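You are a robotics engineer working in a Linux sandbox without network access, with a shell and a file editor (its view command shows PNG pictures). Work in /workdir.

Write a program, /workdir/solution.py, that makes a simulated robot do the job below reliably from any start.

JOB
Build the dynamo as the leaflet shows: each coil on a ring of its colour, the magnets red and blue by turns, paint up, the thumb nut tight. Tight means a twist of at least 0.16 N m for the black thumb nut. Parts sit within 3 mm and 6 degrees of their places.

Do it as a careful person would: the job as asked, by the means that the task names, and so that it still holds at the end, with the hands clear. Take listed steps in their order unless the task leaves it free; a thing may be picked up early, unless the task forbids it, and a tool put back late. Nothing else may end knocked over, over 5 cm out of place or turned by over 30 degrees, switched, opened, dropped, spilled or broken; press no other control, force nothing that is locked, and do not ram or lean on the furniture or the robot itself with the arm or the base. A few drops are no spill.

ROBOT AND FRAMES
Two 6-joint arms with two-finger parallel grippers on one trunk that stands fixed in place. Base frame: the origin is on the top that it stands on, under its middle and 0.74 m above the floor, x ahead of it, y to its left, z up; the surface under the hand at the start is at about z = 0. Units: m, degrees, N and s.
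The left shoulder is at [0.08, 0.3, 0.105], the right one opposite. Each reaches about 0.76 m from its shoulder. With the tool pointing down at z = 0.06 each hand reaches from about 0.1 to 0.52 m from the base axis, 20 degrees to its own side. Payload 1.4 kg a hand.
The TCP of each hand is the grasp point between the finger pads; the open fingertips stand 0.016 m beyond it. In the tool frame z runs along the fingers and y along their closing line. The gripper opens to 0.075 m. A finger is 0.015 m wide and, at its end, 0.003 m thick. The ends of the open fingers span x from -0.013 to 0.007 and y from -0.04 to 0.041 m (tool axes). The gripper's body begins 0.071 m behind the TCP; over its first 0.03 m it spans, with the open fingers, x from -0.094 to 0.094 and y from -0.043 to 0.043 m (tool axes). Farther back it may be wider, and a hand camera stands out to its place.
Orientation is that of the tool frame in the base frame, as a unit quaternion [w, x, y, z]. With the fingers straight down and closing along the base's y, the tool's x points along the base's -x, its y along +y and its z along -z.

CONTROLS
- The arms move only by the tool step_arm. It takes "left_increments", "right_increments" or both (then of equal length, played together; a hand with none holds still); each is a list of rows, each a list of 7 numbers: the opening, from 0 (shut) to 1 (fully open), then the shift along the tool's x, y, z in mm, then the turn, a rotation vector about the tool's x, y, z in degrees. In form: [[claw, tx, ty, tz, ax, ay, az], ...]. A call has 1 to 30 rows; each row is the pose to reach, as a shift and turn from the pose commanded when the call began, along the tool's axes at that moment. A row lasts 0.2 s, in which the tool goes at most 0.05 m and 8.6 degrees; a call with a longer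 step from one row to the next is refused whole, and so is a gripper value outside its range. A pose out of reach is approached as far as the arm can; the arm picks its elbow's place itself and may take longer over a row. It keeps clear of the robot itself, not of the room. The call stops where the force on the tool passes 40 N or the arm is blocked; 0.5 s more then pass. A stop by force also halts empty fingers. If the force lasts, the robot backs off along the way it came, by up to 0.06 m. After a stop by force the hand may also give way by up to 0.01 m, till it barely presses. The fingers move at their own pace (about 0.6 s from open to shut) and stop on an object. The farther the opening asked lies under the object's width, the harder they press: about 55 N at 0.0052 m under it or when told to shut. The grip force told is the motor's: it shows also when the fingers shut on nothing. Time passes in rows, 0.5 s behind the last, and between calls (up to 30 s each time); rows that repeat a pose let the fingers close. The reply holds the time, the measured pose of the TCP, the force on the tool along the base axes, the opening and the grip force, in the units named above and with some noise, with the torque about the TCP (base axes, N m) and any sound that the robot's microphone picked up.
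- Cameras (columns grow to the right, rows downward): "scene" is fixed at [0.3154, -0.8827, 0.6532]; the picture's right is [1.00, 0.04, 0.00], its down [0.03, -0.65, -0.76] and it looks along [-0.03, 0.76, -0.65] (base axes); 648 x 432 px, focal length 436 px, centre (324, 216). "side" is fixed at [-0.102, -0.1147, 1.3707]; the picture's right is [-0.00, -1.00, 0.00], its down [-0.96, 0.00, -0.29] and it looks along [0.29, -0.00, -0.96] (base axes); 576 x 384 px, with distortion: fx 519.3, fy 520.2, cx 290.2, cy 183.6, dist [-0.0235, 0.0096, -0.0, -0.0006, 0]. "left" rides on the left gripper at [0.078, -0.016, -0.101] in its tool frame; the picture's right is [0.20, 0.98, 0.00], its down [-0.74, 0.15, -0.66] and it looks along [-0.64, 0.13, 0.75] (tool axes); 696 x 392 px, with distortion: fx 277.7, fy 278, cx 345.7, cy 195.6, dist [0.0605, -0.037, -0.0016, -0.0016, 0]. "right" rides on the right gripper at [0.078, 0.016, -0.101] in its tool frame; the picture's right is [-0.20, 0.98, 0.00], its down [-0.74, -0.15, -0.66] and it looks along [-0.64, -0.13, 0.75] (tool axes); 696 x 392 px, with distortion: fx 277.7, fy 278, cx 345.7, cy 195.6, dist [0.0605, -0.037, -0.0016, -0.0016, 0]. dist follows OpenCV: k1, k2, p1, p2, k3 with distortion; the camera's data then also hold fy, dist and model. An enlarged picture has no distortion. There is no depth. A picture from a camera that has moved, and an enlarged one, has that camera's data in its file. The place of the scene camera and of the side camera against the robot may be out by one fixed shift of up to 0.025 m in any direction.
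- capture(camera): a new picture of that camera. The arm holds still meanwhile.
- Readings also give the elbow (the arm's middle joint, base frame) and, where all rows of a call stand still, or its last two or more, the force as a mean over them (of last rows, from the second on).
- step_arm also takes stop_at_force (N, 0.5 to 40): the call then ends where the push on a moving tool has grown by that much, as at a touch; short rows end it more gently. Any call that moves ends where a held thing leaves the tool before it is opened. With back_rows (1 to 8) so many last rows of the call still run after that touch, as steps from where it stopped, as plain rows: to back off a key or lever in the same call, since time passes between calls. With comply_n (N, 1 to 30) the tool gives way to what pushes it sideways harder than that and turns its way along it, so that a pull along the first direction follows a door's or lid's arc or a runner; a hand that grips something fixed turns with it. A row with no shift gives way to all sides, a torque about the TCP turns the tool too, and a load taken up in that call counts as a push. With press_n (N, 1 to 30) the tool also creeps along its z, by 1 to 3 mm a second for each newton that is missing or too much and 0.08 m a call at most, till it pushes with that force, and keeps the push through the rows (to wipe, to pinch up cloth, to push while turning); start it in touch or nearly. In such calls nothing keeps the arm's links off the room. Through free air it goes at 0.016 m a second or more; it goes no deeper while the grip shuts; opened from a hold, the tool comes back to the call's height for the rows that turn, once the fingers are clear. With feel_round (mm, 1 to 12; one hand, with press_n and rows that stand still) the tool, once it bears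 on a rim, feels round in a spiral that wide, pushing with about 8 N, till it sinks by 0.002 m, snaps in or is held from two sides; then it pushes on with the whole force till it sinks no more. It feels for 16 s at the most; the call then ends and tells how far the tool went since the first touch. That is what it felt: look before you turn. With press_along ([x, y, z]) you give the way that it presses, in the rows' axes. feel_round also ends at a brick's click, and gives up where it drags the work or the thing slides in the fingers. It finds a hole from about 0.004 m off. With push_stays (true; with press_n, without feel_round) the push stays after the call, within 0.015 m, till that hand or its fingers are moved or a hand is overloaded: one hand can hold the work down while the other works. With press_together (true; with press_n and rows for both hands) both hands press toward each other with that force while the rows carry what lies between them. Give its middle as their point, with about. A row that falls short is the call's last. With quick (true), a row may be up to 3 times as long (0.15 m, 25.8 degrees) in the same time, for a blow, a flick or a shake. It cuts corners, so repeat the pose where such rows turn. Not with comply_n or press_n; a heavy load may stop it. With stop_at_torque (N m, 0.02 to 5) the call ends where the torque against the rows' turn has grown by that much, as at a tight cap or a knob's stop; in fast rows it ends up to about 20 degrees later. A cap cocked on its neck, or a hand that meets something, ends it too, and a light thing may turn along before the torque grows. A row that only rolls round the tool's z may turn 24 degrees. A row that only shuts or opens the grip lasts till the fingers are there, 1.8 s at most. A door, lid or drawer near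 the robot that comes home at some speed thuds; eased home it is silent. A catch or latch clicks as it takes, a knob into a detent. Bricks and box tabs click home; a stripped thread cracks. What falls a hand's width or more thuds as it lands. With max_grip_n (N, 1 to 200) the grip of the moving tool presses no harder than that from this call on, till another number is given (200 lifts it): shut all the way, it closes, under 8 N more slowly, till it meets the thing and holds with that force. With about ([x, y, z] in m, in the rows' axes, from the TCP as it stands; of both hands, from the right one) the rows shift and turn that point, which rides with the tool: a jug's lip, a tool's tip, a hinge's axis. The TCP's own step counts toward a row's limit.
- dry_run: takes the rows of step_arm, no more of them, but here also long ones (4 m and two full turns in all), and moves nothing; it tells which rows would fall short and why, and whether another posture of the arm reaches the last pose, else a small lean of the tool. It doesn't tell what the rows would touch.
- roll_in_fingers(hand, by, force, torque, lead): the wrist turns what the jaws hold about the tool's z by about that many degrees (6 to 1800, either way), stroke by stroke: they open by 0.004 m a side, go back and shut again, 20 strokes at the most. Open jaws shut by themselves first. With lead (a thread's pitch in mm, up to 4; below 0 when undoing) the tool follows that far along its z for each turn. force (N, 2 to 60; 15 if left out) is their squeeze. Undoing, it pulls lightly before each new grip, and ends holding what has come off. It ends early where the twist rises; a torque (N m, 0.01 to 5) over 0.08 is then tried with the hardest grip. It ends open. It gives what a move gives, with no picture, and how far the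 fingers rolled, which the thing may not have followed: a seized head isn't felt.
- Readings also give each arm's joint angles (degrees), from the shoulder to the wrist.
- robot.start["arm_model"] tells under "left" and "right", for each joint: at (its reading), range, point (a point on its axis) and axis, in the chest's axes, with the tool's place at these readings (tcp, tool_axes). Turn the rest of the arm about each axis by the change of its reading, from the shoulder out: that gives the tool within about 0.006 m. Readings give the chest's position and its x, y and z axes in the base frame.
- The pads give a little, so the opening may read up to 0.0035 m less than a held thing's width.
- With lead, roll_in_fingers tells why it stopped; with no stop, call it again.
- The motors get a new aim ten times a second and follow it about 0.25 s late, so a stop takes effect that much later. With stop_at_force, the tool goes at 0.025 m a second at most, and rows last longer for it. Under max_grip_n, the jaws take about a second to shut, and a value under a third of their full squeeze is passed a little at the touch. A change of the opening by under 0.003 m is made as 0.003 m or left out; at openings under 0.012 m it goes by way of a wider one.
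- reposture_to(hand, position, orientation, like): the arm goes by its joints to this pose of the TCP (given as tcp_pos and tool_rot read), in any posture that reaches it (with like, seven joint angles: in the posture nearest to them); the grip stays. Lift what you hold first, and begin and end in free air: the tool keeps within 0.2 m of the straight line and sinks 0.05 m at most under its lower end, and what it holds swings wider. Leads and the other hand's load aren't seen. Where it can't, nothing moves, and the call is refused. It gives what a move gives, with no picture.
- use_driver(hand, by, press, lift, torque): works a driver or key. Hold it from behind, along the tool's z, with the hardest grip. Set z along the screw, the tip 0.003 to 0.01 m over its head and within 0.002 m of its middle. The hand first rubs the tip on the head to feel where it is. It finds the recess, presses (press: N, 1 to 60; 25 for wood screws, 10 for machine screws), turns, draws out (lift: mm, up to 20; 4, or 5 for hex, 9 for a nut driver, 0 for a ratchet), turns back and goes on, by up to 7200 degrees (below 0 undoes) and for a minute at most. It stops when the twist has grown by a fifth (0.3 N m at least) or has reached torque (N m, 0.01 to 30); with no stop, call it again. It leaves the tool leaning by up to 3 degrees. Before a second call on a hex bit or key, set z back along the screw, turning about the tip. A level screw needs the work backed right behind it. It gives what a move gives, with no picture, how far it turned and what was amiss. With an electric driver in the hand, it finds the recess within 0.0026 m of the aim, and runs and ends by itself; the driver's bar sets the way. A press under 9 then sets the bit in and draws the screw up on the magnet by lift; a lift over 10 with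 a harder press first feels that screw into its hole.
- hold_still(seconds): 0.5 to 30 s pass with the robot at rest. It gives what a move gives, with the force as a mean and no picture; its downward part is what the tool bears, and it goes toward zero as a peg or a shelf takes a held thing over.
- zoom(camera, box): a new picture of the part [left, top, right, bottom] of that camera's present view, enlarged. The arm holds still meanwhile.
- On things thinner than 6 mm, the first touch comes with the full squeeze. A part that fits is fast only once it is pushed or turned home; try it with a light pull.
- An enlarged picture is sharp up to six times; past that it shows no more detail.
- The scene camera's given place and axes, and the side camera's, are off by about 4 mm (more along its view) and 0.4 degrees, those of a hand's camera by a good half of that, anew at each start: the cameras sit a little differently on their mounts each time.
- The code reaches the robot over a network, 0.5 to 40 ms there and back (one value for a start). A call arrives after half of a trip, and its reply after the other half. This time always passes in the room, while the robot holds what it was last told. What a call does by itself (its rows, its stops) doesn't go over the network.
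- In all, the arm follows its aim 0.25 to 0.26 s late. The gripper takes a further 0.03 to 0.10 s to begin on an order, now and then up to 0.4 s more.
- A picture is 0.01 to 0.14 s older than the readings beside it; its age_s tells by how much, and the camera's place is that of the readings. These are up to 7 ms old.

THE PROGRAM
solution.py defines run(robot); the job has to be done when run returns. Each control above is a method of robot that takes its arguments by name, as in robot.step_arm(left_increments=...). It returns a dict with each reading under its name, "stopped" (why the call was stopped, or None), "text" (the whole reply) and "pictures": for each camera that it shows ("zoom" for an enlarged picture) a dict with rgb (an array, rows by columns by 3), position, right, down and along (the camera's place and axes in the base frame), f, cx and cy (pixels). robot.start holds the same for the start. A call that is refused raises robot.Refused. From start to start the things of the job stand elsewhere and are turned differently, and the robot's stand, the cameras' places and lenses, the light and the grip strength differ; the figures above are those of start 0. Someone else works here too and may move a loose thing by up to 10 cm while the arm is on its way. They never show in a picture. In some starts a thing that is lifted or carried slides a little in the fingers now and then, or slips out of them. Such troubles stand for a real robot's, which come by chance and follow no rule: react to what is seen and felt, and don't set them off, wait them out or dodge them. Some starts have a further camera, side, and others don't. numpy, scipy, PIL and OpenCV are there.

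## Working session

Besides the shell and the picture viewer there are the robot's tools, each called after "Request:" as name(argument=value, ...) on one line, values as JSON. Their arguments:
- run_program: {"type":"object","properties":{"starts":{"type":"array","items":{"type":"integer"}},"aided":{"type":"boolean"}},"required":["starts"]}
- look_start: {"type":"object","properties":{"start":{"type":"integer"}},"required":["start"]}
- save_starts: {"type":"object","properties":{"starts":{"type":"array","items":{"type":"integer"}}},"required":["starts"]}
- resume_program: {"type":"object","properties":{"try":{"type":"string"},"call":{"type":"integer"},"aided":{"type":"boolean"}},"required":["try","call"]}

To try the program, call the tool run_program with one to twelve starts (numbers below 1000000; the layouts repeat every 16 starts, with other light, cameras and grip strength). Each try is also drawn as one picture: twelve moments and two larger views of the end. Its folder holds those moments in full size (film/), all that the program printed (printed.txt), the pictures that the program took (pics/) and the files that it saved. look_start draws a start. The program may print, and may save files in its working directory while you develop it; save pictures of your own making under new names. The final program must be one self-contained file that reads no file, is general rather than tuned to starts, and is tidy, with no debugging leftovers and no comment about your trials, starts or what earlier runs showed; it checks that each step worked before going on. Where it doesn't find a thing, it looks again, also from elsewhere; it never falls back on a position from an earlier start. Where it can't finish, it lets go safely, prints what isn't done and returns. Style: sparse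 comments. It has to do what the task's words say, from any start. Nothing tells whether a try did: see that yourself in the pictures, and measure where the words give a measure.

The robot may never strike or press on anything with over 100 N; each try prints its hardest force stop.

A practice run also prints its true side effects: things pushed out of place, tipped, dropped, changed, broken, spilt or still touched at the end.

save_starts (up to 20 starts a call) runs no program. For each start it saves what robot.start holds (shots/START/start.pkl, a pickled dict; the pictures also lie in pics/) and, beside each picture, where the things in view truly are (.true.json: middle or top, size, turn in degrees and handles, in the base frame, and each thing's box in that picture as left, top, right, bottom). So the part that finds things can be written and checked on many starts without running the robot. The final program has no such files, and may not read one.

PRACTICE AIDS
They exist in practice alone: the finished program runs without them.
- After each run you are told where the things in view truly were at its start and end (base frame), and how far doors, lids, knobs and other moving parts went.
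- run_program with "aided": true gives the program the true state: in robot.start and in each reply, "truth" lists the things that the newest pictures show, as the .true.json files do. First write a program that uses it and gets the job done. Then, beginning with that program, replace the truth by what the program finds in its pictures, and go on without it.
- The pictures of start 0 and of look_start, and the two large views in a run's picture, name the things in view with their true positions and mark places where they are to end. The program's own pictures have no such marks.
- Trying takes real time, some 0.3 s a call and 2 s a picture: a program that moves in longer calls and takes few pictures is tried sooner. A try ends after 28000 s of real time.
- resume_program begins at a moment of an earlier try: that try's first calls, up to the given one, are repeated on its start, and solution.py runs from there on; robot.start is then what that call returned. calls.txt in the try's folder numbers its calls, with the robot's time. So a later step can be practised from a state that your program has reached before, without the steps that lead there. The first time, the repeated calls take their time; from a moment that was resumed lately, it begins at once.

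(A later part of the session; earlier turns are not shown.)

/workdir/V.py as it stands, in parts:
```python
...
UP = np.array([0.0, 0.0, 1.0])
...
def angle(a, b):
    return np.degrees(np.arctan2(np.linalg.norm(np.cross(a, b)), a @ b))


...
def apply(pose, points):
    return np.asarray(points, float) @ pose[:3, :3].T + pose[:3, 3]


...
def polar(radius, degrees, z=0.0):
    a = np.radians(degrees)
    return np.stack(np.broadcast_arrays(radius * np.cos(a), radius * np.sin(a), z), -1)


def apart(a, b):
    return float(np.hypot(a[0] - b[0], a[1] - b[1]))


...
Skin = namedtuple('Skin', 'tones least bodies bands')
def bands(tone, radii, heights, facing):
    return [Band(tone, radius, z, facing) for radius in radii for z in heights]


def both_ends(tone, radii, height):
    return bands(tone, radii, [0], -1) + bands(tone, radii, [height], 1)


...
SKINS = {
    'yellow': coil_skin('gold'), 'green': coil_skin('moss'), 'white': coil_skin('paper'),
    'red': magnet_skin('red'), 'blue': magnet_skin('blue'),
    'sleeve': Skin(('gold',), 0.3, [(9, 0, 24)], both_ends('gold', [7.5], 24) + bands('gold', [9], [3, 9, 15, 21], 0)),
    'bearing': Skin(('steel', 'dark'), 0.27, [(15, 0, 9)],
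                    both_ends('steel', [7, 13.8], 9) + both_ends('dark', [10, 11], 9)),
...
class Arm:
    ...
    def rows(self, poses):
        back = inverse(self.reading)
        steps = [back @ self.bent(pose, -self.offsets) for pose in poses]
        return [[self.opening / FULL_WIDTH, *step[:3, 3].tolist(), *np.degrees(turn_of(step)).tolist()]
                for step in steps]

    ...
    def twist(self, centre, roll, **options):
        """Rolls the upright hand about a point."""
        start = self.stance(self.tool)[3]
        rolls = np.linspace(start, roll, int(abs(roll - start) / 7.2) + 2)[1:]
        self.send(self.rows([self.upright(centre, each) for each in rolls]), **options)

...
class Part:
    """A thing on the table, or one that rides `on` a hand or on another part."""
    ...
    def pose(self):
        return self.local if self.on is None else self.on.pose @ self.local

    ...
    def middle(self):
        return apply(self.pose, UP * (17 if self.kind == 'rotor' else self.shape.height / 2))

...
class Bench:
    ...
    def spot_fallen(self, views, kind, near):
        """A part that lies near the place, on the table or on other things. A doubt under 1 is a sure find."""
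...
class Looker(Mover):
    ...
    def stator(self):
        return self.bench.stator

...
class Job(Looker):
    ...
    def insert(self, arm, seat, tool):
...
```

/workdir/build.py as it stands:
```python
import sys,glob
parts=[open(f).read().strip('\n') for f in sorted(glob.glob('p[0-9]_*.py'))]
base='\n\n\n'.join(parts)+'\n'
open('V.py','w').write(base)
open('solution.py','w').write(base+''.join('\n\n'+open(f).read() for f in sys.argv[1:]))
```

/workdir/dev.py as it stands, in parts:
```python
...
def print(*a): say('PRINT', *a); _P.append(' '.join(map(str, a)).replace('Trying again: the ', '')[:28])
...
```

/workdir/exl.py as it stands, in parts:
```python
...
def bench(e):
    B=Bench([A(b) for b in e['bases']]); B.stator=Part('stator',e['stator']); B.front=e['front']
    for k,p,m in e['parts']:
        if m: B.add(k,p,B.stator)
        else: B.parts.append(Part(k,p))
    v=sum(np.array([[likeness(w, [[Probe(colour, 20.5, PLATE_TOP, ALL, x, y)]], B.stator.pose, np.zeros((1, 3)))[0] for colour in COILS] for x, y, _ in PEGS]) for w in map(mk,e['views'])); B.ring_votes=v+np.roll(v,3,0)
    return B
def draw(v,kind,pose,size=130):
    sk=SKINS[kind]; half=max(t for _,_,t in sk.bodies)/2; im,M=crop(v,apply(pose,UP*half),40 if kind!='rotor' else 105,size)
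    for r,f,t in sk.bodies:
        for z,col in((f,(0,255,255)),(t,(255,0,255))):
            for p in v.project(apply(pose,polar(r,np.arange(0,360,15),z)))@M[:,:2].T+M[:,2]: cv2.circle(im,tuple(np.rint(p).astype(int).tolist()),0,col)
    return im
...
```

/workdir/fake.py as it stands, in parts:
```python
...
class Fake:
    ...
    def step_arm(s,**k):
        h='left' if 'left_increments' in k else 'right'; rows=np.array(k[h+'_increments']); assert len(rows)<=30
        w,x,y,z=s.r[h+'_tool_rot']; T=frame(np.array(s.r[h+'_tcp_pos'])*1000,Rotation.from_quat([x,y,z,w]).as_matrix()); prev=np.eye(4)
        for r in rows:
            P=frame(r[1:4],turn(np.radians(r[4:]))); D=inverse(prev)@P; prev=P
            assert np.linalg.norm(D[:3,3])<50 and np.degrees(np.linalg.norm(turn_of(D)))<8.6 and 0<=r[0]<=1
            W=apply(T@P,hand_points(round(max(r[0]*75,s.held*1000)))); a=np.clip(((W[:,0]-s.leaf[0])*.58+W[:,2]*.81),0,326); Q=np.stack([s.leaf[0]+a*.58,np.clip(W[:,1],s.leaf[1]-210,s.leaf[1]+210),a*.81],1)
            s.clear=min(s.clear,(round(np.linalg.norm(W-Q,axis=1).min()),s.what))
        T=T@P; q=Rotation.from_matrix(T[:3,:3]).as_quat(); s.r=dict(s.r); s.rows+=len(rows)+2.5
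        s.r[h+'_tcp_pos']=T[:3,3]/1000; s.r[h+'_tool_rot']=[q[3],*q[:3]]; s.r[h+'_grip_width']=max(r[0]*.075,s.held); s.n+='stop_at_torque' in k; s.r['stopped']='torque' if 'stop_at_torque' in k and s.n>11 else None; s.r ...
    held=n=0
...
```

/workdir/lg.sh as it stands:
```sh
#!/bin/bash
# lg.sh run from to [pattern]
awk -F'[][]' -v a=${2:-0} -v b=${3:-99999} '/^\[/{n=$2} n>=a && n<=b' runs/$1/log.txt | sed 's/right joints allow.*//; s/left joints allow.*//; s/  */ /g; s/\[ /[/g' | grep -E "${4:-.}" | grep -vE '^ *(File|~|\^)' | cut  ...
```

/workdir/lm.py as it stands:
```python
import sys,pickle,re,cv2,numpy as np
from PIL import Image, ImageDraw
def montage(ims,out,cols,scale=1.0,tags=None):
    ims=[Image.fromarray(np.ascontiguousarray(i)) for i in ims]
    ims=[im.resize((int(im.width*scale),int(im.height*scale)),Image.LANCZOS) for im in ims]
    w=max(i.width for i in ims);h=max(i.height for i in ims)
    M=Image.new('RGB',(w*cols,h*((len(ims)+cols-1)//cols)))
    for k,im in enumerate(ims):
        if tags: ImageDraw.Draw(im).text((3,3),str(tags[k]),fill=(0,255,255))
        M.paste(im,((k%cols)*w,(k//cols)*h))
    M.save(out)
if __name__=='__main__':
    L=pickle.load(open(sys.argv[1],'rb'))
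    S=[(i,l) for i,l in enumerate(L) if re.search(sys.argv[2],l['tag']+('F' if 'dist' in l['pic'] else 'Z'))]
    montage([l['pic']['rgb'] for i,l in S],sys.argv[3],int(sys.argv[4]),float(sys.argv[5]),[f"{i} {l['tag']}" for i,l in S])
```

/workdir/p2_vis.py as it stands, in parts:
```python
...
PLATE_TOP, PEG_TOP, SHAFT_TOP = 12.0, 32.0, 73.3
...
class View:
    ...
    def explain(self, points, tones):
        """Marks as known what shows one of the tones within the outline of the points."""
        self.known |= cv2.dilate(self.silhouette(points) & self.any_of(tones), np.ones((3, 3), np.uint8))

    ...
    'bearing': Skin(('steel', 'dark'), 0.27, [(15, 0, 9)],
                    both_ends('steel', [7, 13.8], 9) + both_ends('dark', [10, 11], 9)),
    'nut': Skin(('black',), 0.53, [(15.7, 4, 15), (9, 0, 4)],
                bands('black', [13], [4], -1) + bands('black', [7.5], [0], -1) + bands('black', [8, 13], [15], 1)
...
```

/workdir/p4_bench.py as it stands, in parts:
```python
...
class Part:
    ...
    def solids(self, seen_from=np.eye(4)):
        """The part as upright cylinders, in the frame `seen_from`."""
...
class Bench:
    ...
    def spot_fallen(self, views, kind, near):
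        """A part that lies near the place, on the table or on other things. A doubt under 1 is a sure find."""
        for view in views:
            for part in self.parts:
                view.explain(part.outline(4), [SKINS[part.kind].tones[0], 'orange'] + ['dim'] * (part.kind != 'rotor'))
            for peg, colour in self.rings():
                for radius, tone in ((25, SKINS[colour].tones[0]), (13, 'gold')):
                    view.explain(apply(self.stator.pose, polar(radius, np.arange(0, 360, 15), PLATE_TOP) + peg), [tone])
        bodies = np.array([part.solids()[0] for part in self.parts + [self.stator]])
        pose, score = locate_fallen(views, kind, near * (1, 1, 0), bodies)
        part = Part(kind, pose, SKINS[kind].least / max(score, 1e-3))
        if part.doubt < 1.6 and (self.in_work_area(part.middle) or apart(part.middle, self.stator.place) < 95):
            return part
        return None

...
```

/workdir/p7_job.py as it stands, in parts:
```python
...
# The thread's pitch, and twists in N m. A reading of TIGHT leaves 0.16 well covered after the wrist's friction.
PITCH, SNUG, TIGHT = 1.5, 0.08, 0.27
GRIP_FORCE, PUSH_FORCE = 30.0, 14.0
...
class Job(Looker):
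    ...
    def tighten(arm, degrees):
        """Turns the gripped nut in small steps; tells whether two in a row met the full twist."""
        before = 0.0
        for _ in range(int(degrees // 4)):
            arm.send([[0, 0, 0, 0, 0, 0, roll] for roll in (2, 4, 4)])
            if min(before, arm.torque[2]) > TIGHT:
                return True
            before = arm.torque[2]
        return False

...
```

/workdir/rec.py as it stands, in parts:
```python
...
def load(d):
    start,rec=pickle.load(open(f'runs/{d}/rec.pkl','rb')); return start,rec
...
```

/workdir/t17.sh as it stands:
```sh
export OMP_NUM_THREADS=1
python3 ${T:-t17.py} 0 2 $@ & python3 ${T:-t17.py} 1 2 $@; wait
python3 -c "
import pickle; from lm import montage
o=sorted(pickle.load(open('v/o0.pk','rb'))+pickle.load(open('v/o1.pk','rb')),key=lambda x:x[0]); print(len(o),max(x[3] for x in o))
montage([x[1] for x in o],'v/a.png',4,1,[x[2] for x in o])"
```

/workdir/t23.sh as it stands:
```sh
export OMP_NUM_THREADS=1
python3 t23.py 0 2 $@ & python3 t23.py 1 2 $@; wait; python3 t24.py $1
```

View /workdir/runs/023_start108/film.png

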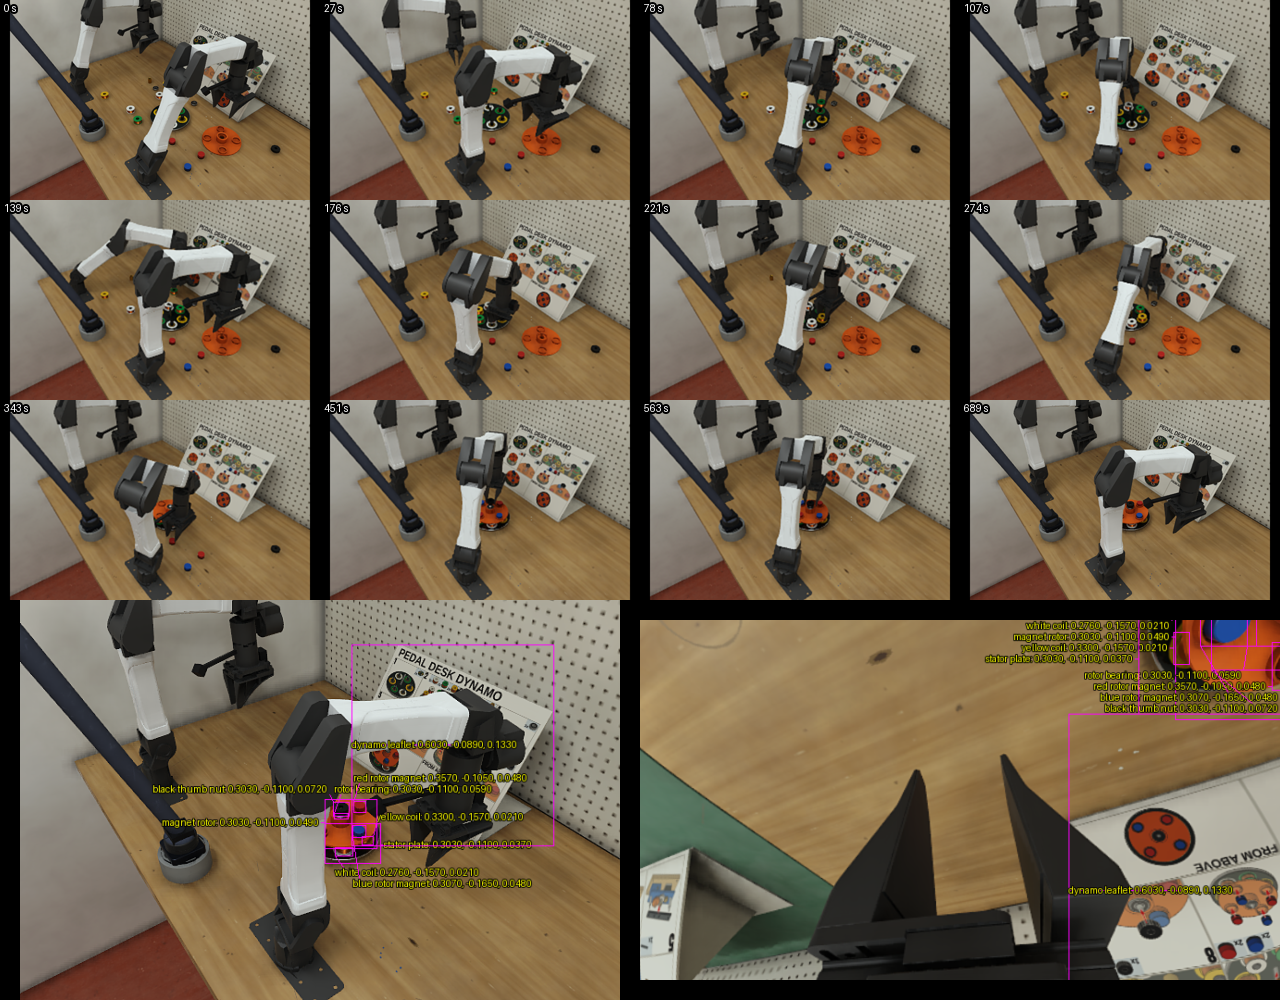

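```bash
cd /workdir; python3 rec.py v/a.png 3 0.7 023_start108:500-513 023_start108:415-417; for n in 96 97 98 99 100 101 102 103 104 105 106 108; do echo "== $n"; W=200 ./lg.sh 023_start$n 0 9999 'PRINT Try|!!|tamp|stopped|leant|REFUS|free_hand|turn_over|examine' | cut -c1-210; grep -a " T \[" runs/023_start$n/log.txt | tail -4 | sed 's/.* T \(\[[^]]*\]\).*/\1/' | tr '\n' ' '; echo; done
```

```text
== 96
[168] !! close_look Trouble the yellow coil is not where it was fit([445.44 6.28 0.17] tilt [0.23 0.31] yaw 0.0 q 0.25/0.27 n 173)
[168] PRINT Trying again: the yellow coil is not where it was.
[168] >> free_hand
[171] >> examine yellow [457.18 22.25 9. ]
[250] step r 12 [0. 0.13 -1.84 46.18 0. -0. -0. ] {'stop_at_force': 14.0} -> [301.8 -108.6 64.1] F [-2.3 -0.5 -0.7] w 41.6 t 354.0 stopped in row 12 (right hand): the force on the tool changed by as m
[289] >> tamp right bearing seat(rotor,[0. 0. 19.])
[398] step r 5 [0. -0.44 -0.08 10.23 -0. 0. 0. ] {'stop_at_force': 14.0} -> [302.9 -108.9 93.8] F [-1.1 -0.5 0.2] w 31.3 t 511.6 stopped in row 5 (right hand): the force on the tool changed by as much
[487] step r 23 [0. 1.01 2.24 -0.76 0.11 -0.08 160.21] {'stop_at_torque': 0.08} -> [303.7 -108. 87.4] F [0.3 0.2 -0.3] w 30.6 T [-0.04 -0.05 -0.07] t 726.0 stopped in row 11 (right hand): the torque g
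[-0.11  0.6   0.27] [0.09 0.37 0.21] [-0.08  0.11  0.28] [ 0.   -0.06  0.33] 
== 97
[117] step r 8 [0. -0.04 -1.16 28.21 -0. 0.01 0. ] {'stop_at_force': 14.0} -> [273.2 -159.7 31.9] F [0.1 -0.4 2.3] w 35.0 t 132.3 stopped in row 8 (right hand): the force on the tool changed by as muc
[170] step r 8 [0. -0.51 -0.91 28.35 0. 0. 0. ] {'stop_at_force': 14.0} -> [273.4 -251.5 33.3] F [-0.8 0.1 1.2] w 34.5 t 192.8 stopped in row 8 (right hand): the force on the tool changed by as much a
[177] !! pick Trouble there is no way to take the yellow coil
[177] PRINT Trying again: there is no way to take the yellow coil.
[177] >> free_hand
[220] !! pick Trouble there is no way to take the bearing
[220] PRINT Trying again: there is no way to take the bearing.
[220] >> free_hand
[277] step r 12 [0. 0.49 -3.44 46. 0. -0.01 -0. ] {'stop_at_force': 14.0} -> [299.7 -207.4 61.6] F [0.2 0.1 2. ] w 40.7 t 337.7 stopped in row 12 (right hand): the force on the tool changed by as much
[311] step r 7 [0. 0.9 -0.68 22.13 -0. 0. 0. ] {'stop_at_force': 14.0} -> [300.5 -207. 77.9] F [2.9 -0.2 4.6] w 29.0 t 381.7 stopped in row 7 (right hand): the force on the tool changed by as much as 
[315] >> tamp right bearing seat(rotor,[0. 0. 19.])
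[580] step r 23 [0. 0.58 0.01 -4.41 0.73 -1.62 160.01] {'stop_at_torque': 0.08} -> [302.3 -208.1 86. ] F [-0.3 0.6 -1.2] w 31.3 T [-0.08 -0.11 -0.1 ] t 724.0 stopped in row 12 (right hand): the torque
[0.17 0.07 0.21] [0.13 0.06 0.22] [0.07 0.1  0.29] [-0.29  0.02  0.32] 
== 98
[46] >> examine yellow [341.38 401.49 18. ]
[118] step l 8 [0. -0.3 1.49 27.39 0. -0. 0. ] {'stop_at_force': 14.0} -> [224.1 94.9 32.5] F [-0.3 -0.8 2.2] w 35.2 t 193.5 stopped in row 8 (left hand): the force on the tool changed by as much as w
[645] step l 23 [0. -2.14 3.75 3.99 -0.47 1.02 160.35] {'stop_at_torque': 0.08} -> [252.7 49. 87. ] F [-1.9 2.9 -1. ] w 31.6 T [0. 0.06 -0.12] t 738.5 stopped in row 16 (left hand): the torque grew by
[ 0.05 -0.01  0.13] [-0.02  0.05  0.18] [-0.25  0.12  0.28] [-0.09  0.07  0.3 ] 
== 99
[95] step l 8 [0. 1.08 1.01 27.07 -0. -0. 0. ] {'stop_at_force': 14.0} -> [273.5 -69.3 55.5] F [-2.5 3.6 -1.3] w 34.5 t 143.8 stopped in row 5 (left hand): the force on the tool changed by as much as 
[122] step l 8 [0. 0.85 -0.5 27.14 0. -0. -0. ] {'stop_at_force': 14.0} -> [246.2 -115. 59.7] F [-1.9 5.5 -0.6] w 35.0 t 173.7 stopped in row 5 (left hand): the force on the tool changed by as much as
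[185] step r 8 [0. 0.74 0.1 28.45 -0. 0. -0. ] {'stop_at_force': 14.0} -> [328. -158.2 30.7] F [2.1 1.5 2.2] w 35.0 t 249.6 stopped in row 8 (right hand): the force on the tool changed by as much as w
[272] step l 6 [0. 1.31 2.26 19.2 -0.01 -0.39 -0.09] {'stop_at_force': 14.0} -> [246.9 36.3 19.2] F [-1.8 1.8 0.1] w 28.4 t 360.1 stopped in row 6 (left hand): the force on the tool changed by as much
[290] step r 7 [0. -1.04 -0.11 19.89 -0. 0. -0. ] {'stop_at_force': 14.0} -> [301.3 -112. 82.9] F [0.3 0. 0.8] w 28.6 t 382.6 stopped in row 7 (right hand): the force on the tool changed by as much as
[546] step r 23 [0. -3.66 -3.68 0.25 -0.55 0.47 160.21] {'stop_at_torque': 0.08} -> [301.5 -113.7 86.4] F [-1. -1. 0.7] w 31.0 T [0. -0.01 -0.1 ] t 721.0 stopped in row 12 (right hand): the torque gre
[-0.07  0.12  0.27] [-0.16  0.06  0.27] [-0.07 -0.09  0.38] [-0.16 -0.39  0.95] 
== 100
[273] step l 7 [0. -0.59 -0.21 21.73 -0. 0. -0. ] {'stop_at_force': 14.0} -> [304.9 99. 87.7] F [-2.6 1.4 -0.8] w 28.4 t 346.8 stopped in row 6 (left hand): the force on the tool changed by as much as
[276] PRINT Trying again: the bearing has tilted in the fingers.
[276] >> free_hand
[522] step l 23 [0. -4.42 -3.32 1.19 -0.61 -0.27 160.3 ] {'stop_at_torque': 0.08} -> [306.5 97.5 88.1] F [1.2 -1.9 1.6] w 30.8 T [0.05 0. -0.1 ] t 736.4 stopped in row 12 (left hand): the torque grew 
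[-0.35  0.28  0.22] [-0.43  0.28  0.25] [-0.47  0.23  0.36] [-0.43  0.28  0.39] 
== 101
[102] step l 8 [0. 0.32 0.73 28.77 -0. -0. 0. ] {'stop_at_force': 14.0} -> [275.1 130.9 32.8] F [-1.7 1.8 2.3] w 35.0 t 132.7 stopped in row 8 (left hand): the force on the tool changed by as much as 
[665] step l 23 [0. 2.01 0.06 -0.8 0.75 -0.06 160.2 ] {'stop_at_torque': 0.08} -> [300.8 84.7 87. ] F [-0.1 0.9 0.4] w 30.7 T [-0.04 0.07 -0.09] t 697.1 stopped in row 13 (left hand): the torque grew 
[ 0.14 -0.04  0.19] [ 0.29 -0.1   0.25] [ 0.24 -0.12  0.31] [ 0.25 -0.13  0.28] 
== 102
[421] step r 23 [0. 0.65 0.16 -2.02 0.62 -0.26 160.39] {'stop_at_torque': 0.08} -> [301.4 -7.3 89. ] F [-3.5 -3. -1.4] w 30.5 T [0.01 -0.08 -0.14] t 637.9 stopped in row 13 (right hand): the torque gr
[-0.02  0.24  0.19] [0.26 0.13 0.21] [0.08 0.32 0.28] [0.13 0.35 0.31] 
== 103
[74] step r 8 [0. -0.33 -0.63 27.8 0. 0. 0. ] {'stop_at_force': 14.0} -> [287.1 -19.4 36.9] F [-2.7 -4. -0.5] w 34.3 t 123.3 stopped in row 8 (right hand): the force on the tool changed by as much as 
[521] step r 23 [0. -1.73 5.44 -0.39 -0.55 -0.98 160.07] {'stop_at_torque': 0.08} -> [260.1 -66.8 89.4] F [0. 0. 0.1] w 30.5 T [0.01 0. -0.11] t 661.1 stopped in row 13 (right hand): the torque grew b
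[0.   0.06 0.14] [-0.04  0.07  0.26] [-0.09 -0.1   0.29] [-0.08  0.06  0.31] 
== 104
[454] step r 23 [0. 2.13 -0.53 -1.24 0.99 -0.24 160.38] {'stop_at_torque': 0.08} -> [296.2 -2.2 88.3] F [0. 0.1 0.6] w 30.8 T [0.04 0.05 -0.14] t 625.7 stopped in row 12 (right hand): the torque grew 
[0.   0.08 0.17] [0.02 0.14 0.19] [0.   0.14 0.32] [-0.05  0.18  0.34] 
== 105
[286] step r 11 [0. 192.77 -153.27 -56.67 3.03 -0.15 36.47] -> [252.8 -3.1 56.6] F [1.6 1.1 1.1] w 0.0 t 280.5 stopped in row 5 (right hand): the held thing left the tool; the commanded pose is now th
[286] PRINT Trying again: the yellow coil slipped out of the fingers.
[286] >> free_hand
[292] >> examine yellow [250.97 -21.61 41.28]
[365] step r 12 [0. 3.79 -2.52 44.69 0.01 -0. -0. ] {'stop_at_force': 14.0} -> [246. -97. 65.8] F [-0.7 -1.1 -0.1] w 41.6 t 375.2 stopped in row 12 (right hand): the force on the tool changed by as mu
[618] step r 23 [0. 4.82 -2.42 -2.92 2.62 -0.93 159.95] {'stop_at_torque': 0.08} -> [248.5 -95.7 88.5] F [-1.8 -2.5 -1.2] w 30.7 T [-0.03 -0.1 -0.14] t 745.0 stopped in row 14 (right hand): the torque
[-0.18  0.04  0.24] [-0.1   0.09  0.25] [-0.13  0.02  0.29] [-0.01  0.16  0.33] 
== 106
[489] step r 23 [0. 2.33 -3.41 0.3 1.03 0. 160.11] {'stop_at_torque': 0.08} -> [298.2 -0.2 87.9] F [0.1 0.2 -0.2] w 31.3 T [0. -0.13 -0.12] t 734.3 stopped in row 12 (right hand): the torque grew by t
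[-0.12  0.04  0.21] [-0.12  0.05  0.24] [-0.2   0.07  0.3 ] [-0.2   0.1   0.31] 
== 108
[169] !! close_look Trouble the sleeve is not where it was fit([373.45 170.71 3.79] tilt [-0.02 -0. ] yaw -0.0 q 0.01/0.01 n 196)
[169] PRINT Trying again: the sleeve is not where it was.
[169] >> free_hand
[172] >> examine sleeve [385.56 158.45 12. ]
[501] step r 23 [0. 0.08 -1.38 -1.65 0.14 -0.49 160. ] {'stop_at_torque': 0.08} -> [299.5 -107.5 88. ] F [-1.3 -2.1 0.1] w 30.6 T [0.05 0. -0.13] t 674.8 stopped in row 13 (right hand): the torque gre
[0.04 0.02 0.03] [0.12 0.33 0.2 ] [0.05 0.19 0.28] [0.15 0.26 0.31] 
```

View /workdir/v/a.png

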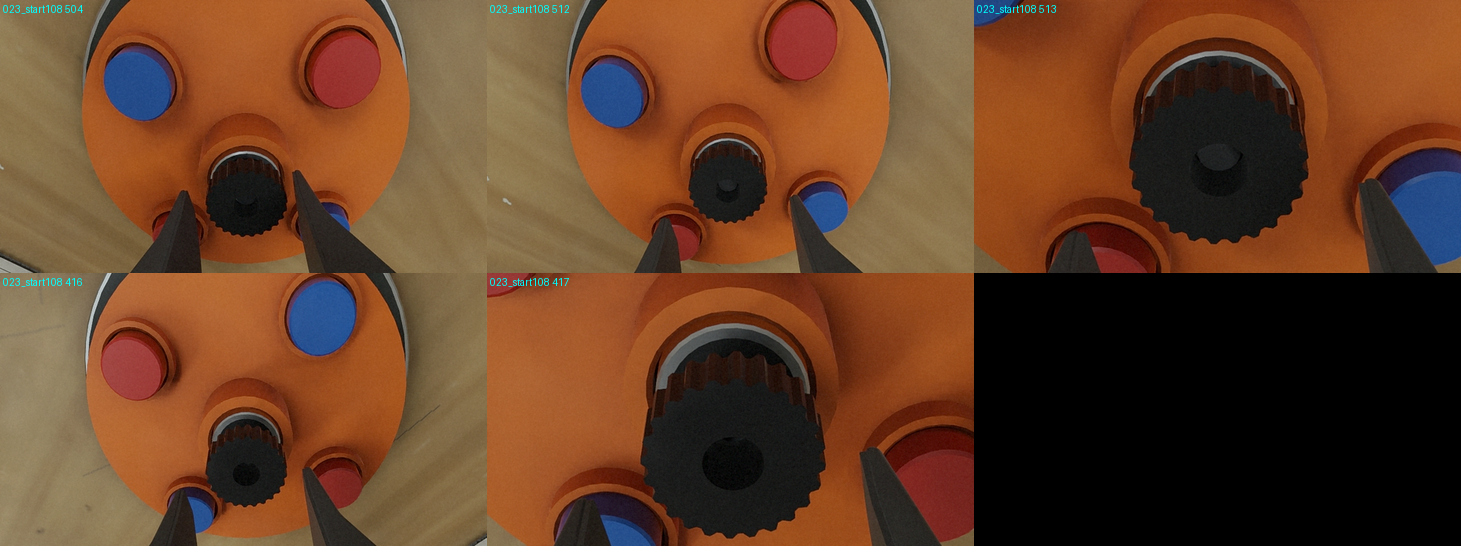

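```bash
cd /workdir; mkdir -p bak/10; cp p*.py bak/10/
python3 - <<'E'
import rec,numpy as np
for n in (96,97,98,99,100,101,102,103,104,105,106,108):
    st,R=rec.load(f'023_start{n}'); out=[]
    for name,kw,r in R:
        if name!='step_arm' or isinstance(r,str): continue
        h='left' if 'left_increments' in kw else 'right'; rows=kw[h+'_increments']
        if kw.get('max_grip_n')==60: out.append('| grip %.2f:'%r[h+'_wrist_torque'][2])
        elif rows[-1][1:]==[0,0,0,0,0,4]: out.append('%.2f'%r[h+'_wrist_torque'][2])
    print(n,' '.join(out))
E
python3 - <<'E'
import pickle,numpy as np,sys
sys.path.insert(0,'.')
from V import *
for n in (73,74,64):
    for e in pickle.load(open(f'ex/022_start{n}.pkl','rb')):
        o=e['old']; print(e['tag'],e['kind'],'near',e['near'][:2].round(),'st',e['stator'][:2,3].round(),None if o is None else (Part(e['kind'],o).middle.round(),round(angle(o[:3,2],UP))))
E
```

```text
96 | grip -0.06: 0.15 0.20 0.27 0.21 0.28 0.33
97 | grip 0.01: 0.21 0.22 0.29 0.32
98 | grip 0.08: 0.13 0.18 0.28 0.30
99 | grip 0.01: 0.15 0.19 0.27 0.27 0.38 0.95
100 | grip -0.02: 0.22 0.25 0.36 0.39
101 | grip 0.02: 0.20 0.19 0.25 0.31 0.28
102 | grip 0.02: 0.16 0.19 0.21 0.28 0.31
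103 | grip -0.01: 0.14 0.26 0.29 0.31
104 | grip -0.02: 0.16 0.19 0.17 0.19 0.32 0.34
105 | grip -0.01: 0.20 0.24 0.25 0.29 0.33
106 | grip 0.03: 0.17 0.21 0.24 0.30 0.31
108 | grip 0.03: 0.20 0.28 0.31
022_73.66 green near [287. -99.] st [ 239. -110.] (array([297., -70.,  26.]), 90)
022_73.72 green near [297. -70.] st [ 239. -110.] (array([296., -68.,  28.]), 90)
022_73.399 bearing near [ 272. -105.] st [ 242. -112.] None
022_73.428 bearing near [473.  -8.] st [ 242. -112.] None
022_73.437 bearing near [122.  45.] st [ 242. -112.] (array([236., -29.,  27.]), 90)
022_73.444 bearing near [236. -29.] st [ 242. -112.] (array([186., -53.,  22.]), 90)
022_73.473 bearing near [ 198. -375.] st [ 242. -112.] None
022_73.479 bearing near [ 243. -212.] st [ 242. -112.] None
022_73.485 bearing near [ 177. -188.] st [ 242. -112.] (array([ 165., -126.,   21.]), 90)
022_73.491 bearing near [ 165. -126.] st [ 242. -112.] None
022_73.497 bearing near [ 306. -179.] st [ 242. -112.] None
022_73.504 bearing near [120. -13.] st [ 242. -112.] (array([240., -39.,  27.]), 62)
022_73.510 bearing near [240. -39.] st [ 242. -112.] (array([ 254., -101.,   40.]), 118)
022_73.516 bearing near [ 463. -170.] st [ 242. -112.] None
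022_73.548 bearing near [ 643. -569.] st [ 242. -112.] None
022_73.559 bearing near [ 37. 216.] st [ 242. -112.] None
022_73.566 bearing near [ 207. -328.] st [ 242. -112.] None
022_73.575 bearing near [ 330. -400.] st [ 242. -112.] None
022_73.582 bearing near [243. -10.] st [ 242. -112.] (array([239., -36.,  18.]), 111)
022_73.613 bearing near [  64. -164.] st [ 242. -112.] (array([166., -94.,  20.]), 90)
022_73.620 bearing near [166. -94.] st [ 242. -112.] None
022_73.626 bearing near [  85. -218.] st [ 242. -112.] (array([165., -96.,  23.]), 90)
022_73.632 bearing near [165. -96.] st [ 242. -112.] (array([175., -76.,  19.]), 108)
022_73.641 bearing near [584. 496.] st [ 242. -112.] None
022_73.671 bearing near [618. 124.] st [ 242. -112.] None
022_73.681 bearing near [621. 223.] st [ 242. -112.] None
022_73.688 bearing near [  34. -207.] st [ 242. -112.] (array([ 164., -106.,   15.]), 90)
022_74.267 bearing near [287.  51.] st [295.  -8.] (array([303.,  71.,  27.]), 90)
022_74.295 bearing near [315.  84.] st [295.  -8.] (array([302.,  71.,  24.]), 90)
022_74.303 bearing near [ 505. -121.] st [295.  -8.] None
022_74.311 bearing near [ 486. -578.] st [295.  -8.] None
022_74.318 bearing near [ 607. -583.] st [295.  -8.] None
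022_74.326 bearing near [  79. -208.] st [295.  -8.] None
022_74.335 bearing near [ 556. -351.] st [295.  -8.] None
022_74.364 bearing near [ 153. -123.] st [295.  -8.] (array([239., -68.,  26.]), 64)
022_74.370 bearing near [239. -68.] st [295.  -8.] (array([230., -48.,  21.]), 90)
022_74.376 bearing near [246. -99.] st [295.  -8.] (array([287., -85.,  24.]), 90)
022_74.382 bearing near [287. -85.] st [295.  -8.] (array([250., -71.,  19.]), 90)
022_74.393 bearing near [ 688. -566.] st [295.  -8.] None
022_74.402 bearing near [ 91. 218.] st [295.  -8.] None
022_74.415 bearing near [691. 282.] st [295.  -8.] None
022_74.446 bearing near [359.  56.] st [295.  -8.] (array([302.,  72.,  27.]), 90)
022_74.452 bearing near [302.  72.] st [295.  -8.] (array([302.,  72.,  27.]), 90)
022_74.459 bearing near [ 277. -592.] st [295.  -8.] None
022_74.469 bearing near [ 699. -373.] st [295.  -8.] None
022_74.498 bearing near [ 187. -203.] st [295.  -8.] (array([298., -82.,  15.]), 90)
022_74.505 bearing near [298. -82.] st [295.  -8.] (array([244., -65.,  17.]), 90)
022_74.512 bearing near [380. -54.] st [295.  -8.] None
022_74.518 bearing near [491. -51.] st [295.  -8.] None
022_74.525 bearing near [460. 249.] st [295.  -8.] None
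022_74.561 bearing near [461. 260.] st [295.  -8.] None
022_74.585 bearing near [ 504. -122.] st [295.  -8.] None
022_74.592 bearing near [ 316. -590.] st [295.  -8.] None
022_64.365 blue near [ 297. -172.] st [ 307. -114.] (array([ 304., -168.,   46.]), 27)
022_64.381 blue near [ 297. -172.] st [ 307. -114.] (array([ 302., -170.,   47.]), 22)
022_64.397 blue near [ 297. -172.] st [ 307. -114.] (array([ 302., -169.,   48.]), 39)
022_64.478 blue near [ 307. -114.] st [ 307. -114.] (array([ 302., -170.,   46.]), 0)
022_64.484 blue near [ 302. -170.] st [ 307. -114.] (array([ 303., -170.,   48.]), 28)
022_64.508 blue near [315. -60.] st [ 307. -114.] (array([ 300., -171.,   49.]), 32)
022_64.514 blue near [ 300. -171.] st [ 307. -114.] (array([ 304., -169.,   47.]), 27)
022_64.595 blue near [ 307. -114.] st [ 307. -114.] (array([ 302., -171.,   46.]), 0)
022_64.601 blue near [ 302. -171.] st [ 307. -114.] (array([ 303., -171.,   46.]), 30)
```

```bash
cd /workdir; python3 - <<'E'
import rec,numpy as np
for n in (96,97,98,99,100,101,102,103,104,105,106,108):
    st,R=rec.load(f'023_start{n}'); out=[]; idle=[]
    for name,kw,r in R:
        if name!='step_arm' or isinstance(r,str): continue
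        h='left' if 'left_increments' in kw else 'right'; rows=kw[h+'_increments']
        if 'stop_at_torque' in kw and not r['stopped']: out.append(r[h+'_wrist_torque'][2])
        if len(rows)>3 and abs(rows[-1][6])>25 and 'stop_at_torque' not in kw and not r['stopped']: idle.append(np.sign(rows[-1][6])*r[h+'_wrist_torque'][2])
    print(n,'free strokes',np.round(out,2),'mean %.3f'%np.mean(out),' air rolls mean %.3f sd %.3f'%(np.mean(idle),np.std(idle)))
E
cat > t29.py <<'E'
# bearing on edge: scores of true and false finds with a given skin
import sys,time; from exl import *
part,n,var=int(sys.argv[1]),int(sys.argv[2]),sys.argv[3]
base=both_ends('steel',[7,13.8],9)+both_ends('dark',[10,11],9)
V.SKINS['bearing']={'0':Skin(('steel','dark'),.27,[(15,0,9)],base),'1':Skin(('steel','dark'),.27,[(15,0,9)],base+bands('steel',[15],[2.5,6.5],0))}[var]
E=[e for f in ('022_start73','022_start74') for e in pickle.load(open(f'ex/{f}.pkl','rb')) if e['kind']=='bearing' and apart(e['near'],e['stator'][:2,3])<200]
lf=V.locate_fallen; last=[None]
def hook(*a): last[0]=lf(*a); return last[0]
V.locate_fallen=hook; out=[]
for i,e in enumerate(E):
    if i%n!=part: continue
    views=[mk(c) for c in e['views']]; t0=time.time(); B=bench(e); r=B.spot_fallen(views,e['kind'],e['near']); pose,score=last[0]; q=Part(e['kind'],pose)
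    out.append((i,np.hstack([draw(v,e['kind'],pose,125) for v in views]),f"{e['tag'][4:]} s{score:.2f} t{angle(pose[:3,2],UP):.0f} {q.middle.round().astype(int).tolist()}",time.time()-t0))
pickle.dump(out,open(f'v/o{part}.pk','wb'))
E
T=t29.py bash t17.sh 0; cp v/a.png v/b.png; T=t29.py bash t17.sh 1
```

```text
96 free strokes [0.03 0.05 0.05 0.06 0.09 0.06 0.06 0.04 0.04 0.05 0.1 ] mean 0.057  air rolls mean 0.015 sd 0.025
97 free strokes [0.06 0.05 0.03 0.09 0.06 0.08 0.03 0.03 0.06 0.05 0.07] mean 0.055  air rolls mean 0.013 sd 0.031
98 free strokes [0.09 0.06 0.05 0.09 0.05 0.05 0.07 0.07 0.09 0.07 0.04] mean 0.066  air rolls mean 0.017 sd 0.028
99 free strokes [0.09 0.09 0.04 0.07 0.08 0.11 0.06 0.1  0.07 0.07 0.06] mean 0.076  air rolls mean 0.012 sd 0.034
100 free strokes [0.05 0.03 0.07 0.08 0.03 0.1  0.1  0.07 0.04 0.08 0.07] mean 0.065  air rolls mean 0.014 sd 0.033
101 free strokes [0.09 0.02 0.07 0.07 0.06 0.08 0.08 0.04 0.08 0.05 0.09] mean 0.066  air rolls mean 0.016 sd 0.030
102 free strokes [0.04 0.06 0.05 0.03 0.04 0.06 0.05 0.05 0.03 0.09 0.07] mean 0.052  air rolls mean 0.017 sd 0.030
103 free strokes [0.06 0.06 0.08 0.08 0.08 0.05 0.04 0.05 0.1  0.06 0.08] mean 0.067  air rolls mean 0.020 sd 0.035
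104 free strokes [0.04 0.1  0.03 0.08 0.05 0.05 0.05 0.07 0.09 0.07 0.08] mean 0.065  air rolls mean 0.015 sd 0.026
105 free strokes [0.03 0.01 0.09 0.04 0.07 0.06 0.01 0.08 0.02 0.   0.07] mean 0.044  air rolls mean 0.026 sd 0.024
106 free strokes [0.05 0.04 0.07 0.07 0.04 0.04 0.05 0.05 0.06 0.09 0.04] mean 0.055  air rolls mean 0.019 sd 0.028
108 free strokes [0.06 0.06 0.12 0.05 0.04 0.1  0.06 0.04 0.05 0.09 0.09] mean 0.069  air rolls mean 0.014 sd 0.025
24 2.5679221153259277
24 3.2779619693756104
```

View /workdir/v/b.png

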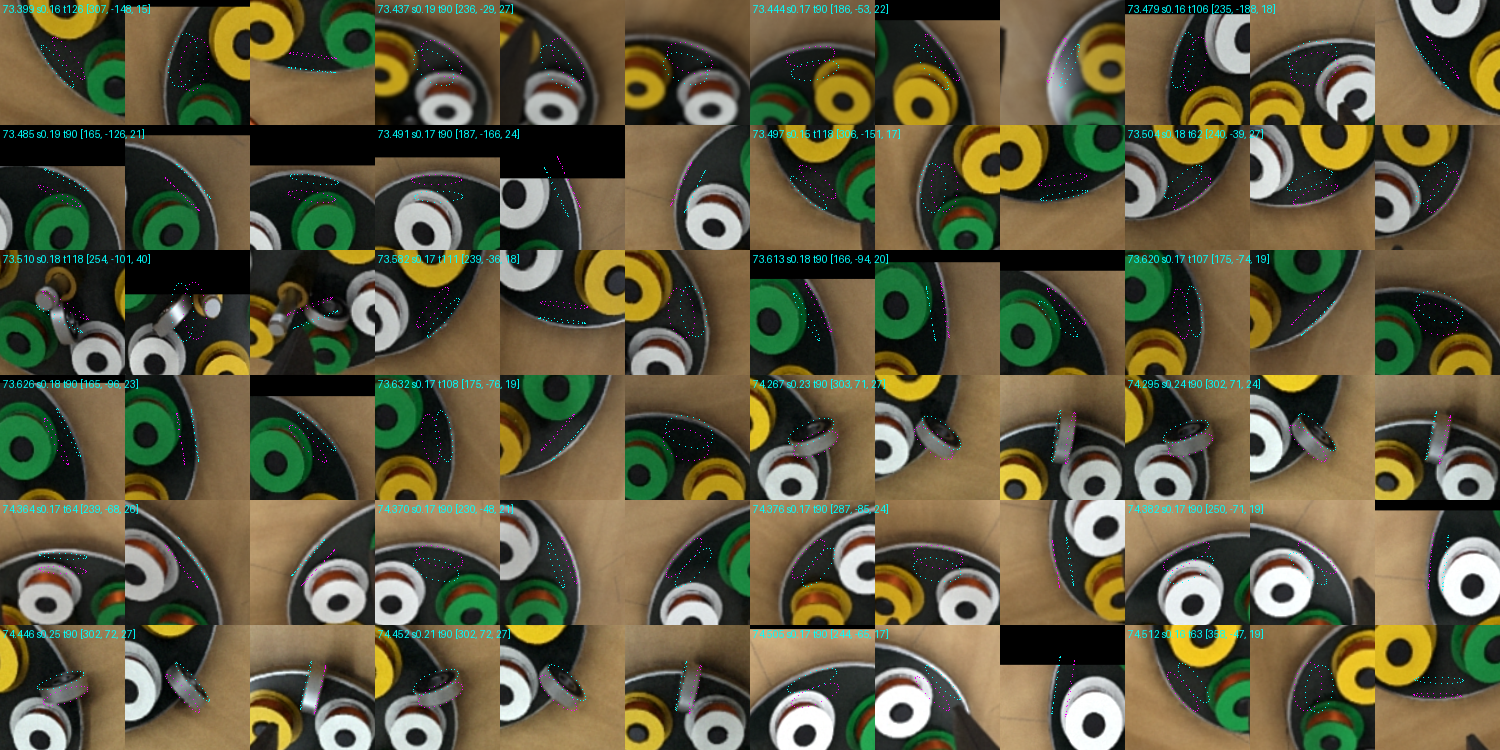

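View /workdir/v/a.png

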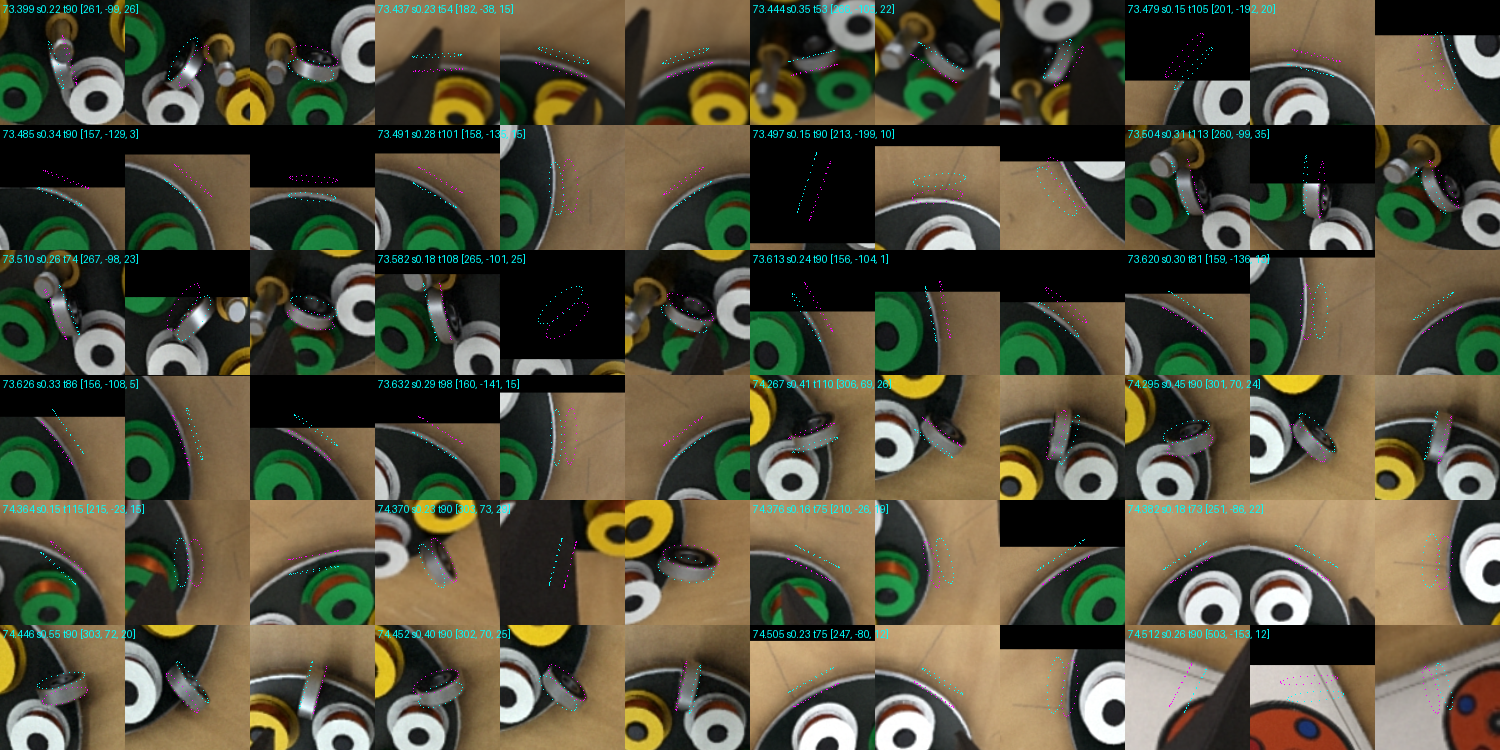

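```bash
cd /workdir; mkdir -p ex/r22; mv ex/022_*.pkl ex/r22/; sed -i "s#ex/{f}.pkl#ex/r22/{f}.pkl#" t29.py
(bash t23.sh old bearing white 2>&1 | tail -30) 
python3 - <<'E'
def sub(f,a,b,n=1):
    s=open(f).read(); assert s.count(a)>=1,(f,a); open(f,'w').write(s.replace(a,b) if n==0 else s.replace(a,b,n))
sub('p4_bench.py',"""        bodies = np.array([part.solids()[0]""","""            for start in range(0, 360, 15):
                edge = [polar(*corner) for corner in product((81, 88), (start, start + 15), (0, PLATE_TOP))]
                view.explain(apply(self.stator.pose, edge), ['steel'])
        bodies = np.array([part.solids()[0]""")
sub('p2_vis.py',"""                    both_ends('steel', [7, 13.8], 9) + both_ends('dark', [10, 11], 9)),""",
"""                    both_ends('steel', [7, 13.8], 9) + both_ends('dark', [10, 11], 9)
                    + bands('steel', [15], [2.5, 6.5], 0)),""")
sub('p7_job.py',"PITCH, SNUG, TIGHT = 1.5, 0.08, 0.27","PITCH, SNUG, TIGHT = 1.5, 0.08, 0.3")
sub('p7_job.py',"if min(before, arm.torque[2]) > TIGHT:","if (before + arm.torque[2]) / 2 > TIGHT:")
sub('p7_job.py',"tells whether two in a row met the full twist.","tells whether the last two, on average, met the full twist.")
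E
python3 build.py; sed -i 's/0.3\*(s.n>11)/0.35*(s.n>11)/' fake.py; bash t23.sh new bearing white 2>&1 | tail -30; T=t29.py bash t17.sh 1
```

```text
yellow 12 pos 7_56.339w:18 7_56.574w:29 7_56.157w:32 4_6.6w:34 7_56.409w:34 4_13.5w:43 7_53.162w:50 median 0.47
   wrong 
   neg 35 7_56.262w:27 7_56.491w:24 7_61.608w:23 7_56.254w:17 7_56.438w:17 7_56.106w:14 7_56.484w:14
bearing 9 pos 7_61.297b:22 7_49.409b:34 7_52.262b:35 4_6.4b:39 7_56.769b:42 4_10.4b:46 4_0.6b:52 median 0.42
   wrong 7_61.495b:17
   neg 28 7_56.184b:21 7_50.168b:19 7_61.234b:18 7_61.426b:18 7_61.387b:18 7_56.574b:18 7_62.154b:17
yellow 12 pos 7_56.339w:12 7_56.574w:20 7_56.157w:21 7_56.409w:22 4_6.6w:34 7_53.162w:41 4_13.5w:44 median 0.42
   wrong 
   neg 35 7_56.254w:17 7_56.438w:17 7_56.262w:14 7_56.484w:14 7_56.491w:14 7_56.275w:13 7_56.184w:13
bearing 8 pos 7_49.409b:18 7_52.262b:21 7_56.769b:25 4_6.4b:28 4_0.6b:29 4_10.4b:31 7_56.779b:40 median 0.28
   wrong 7_61.297b:9 7_61.495b:6
   neg 28 7_59.269b:42 7_56.184b:35 7_61.466b:35 7_56.438b:30 7_61.453b:28 7_56.574b:27 7_57.396b:25
24 3.9673075675964355
```

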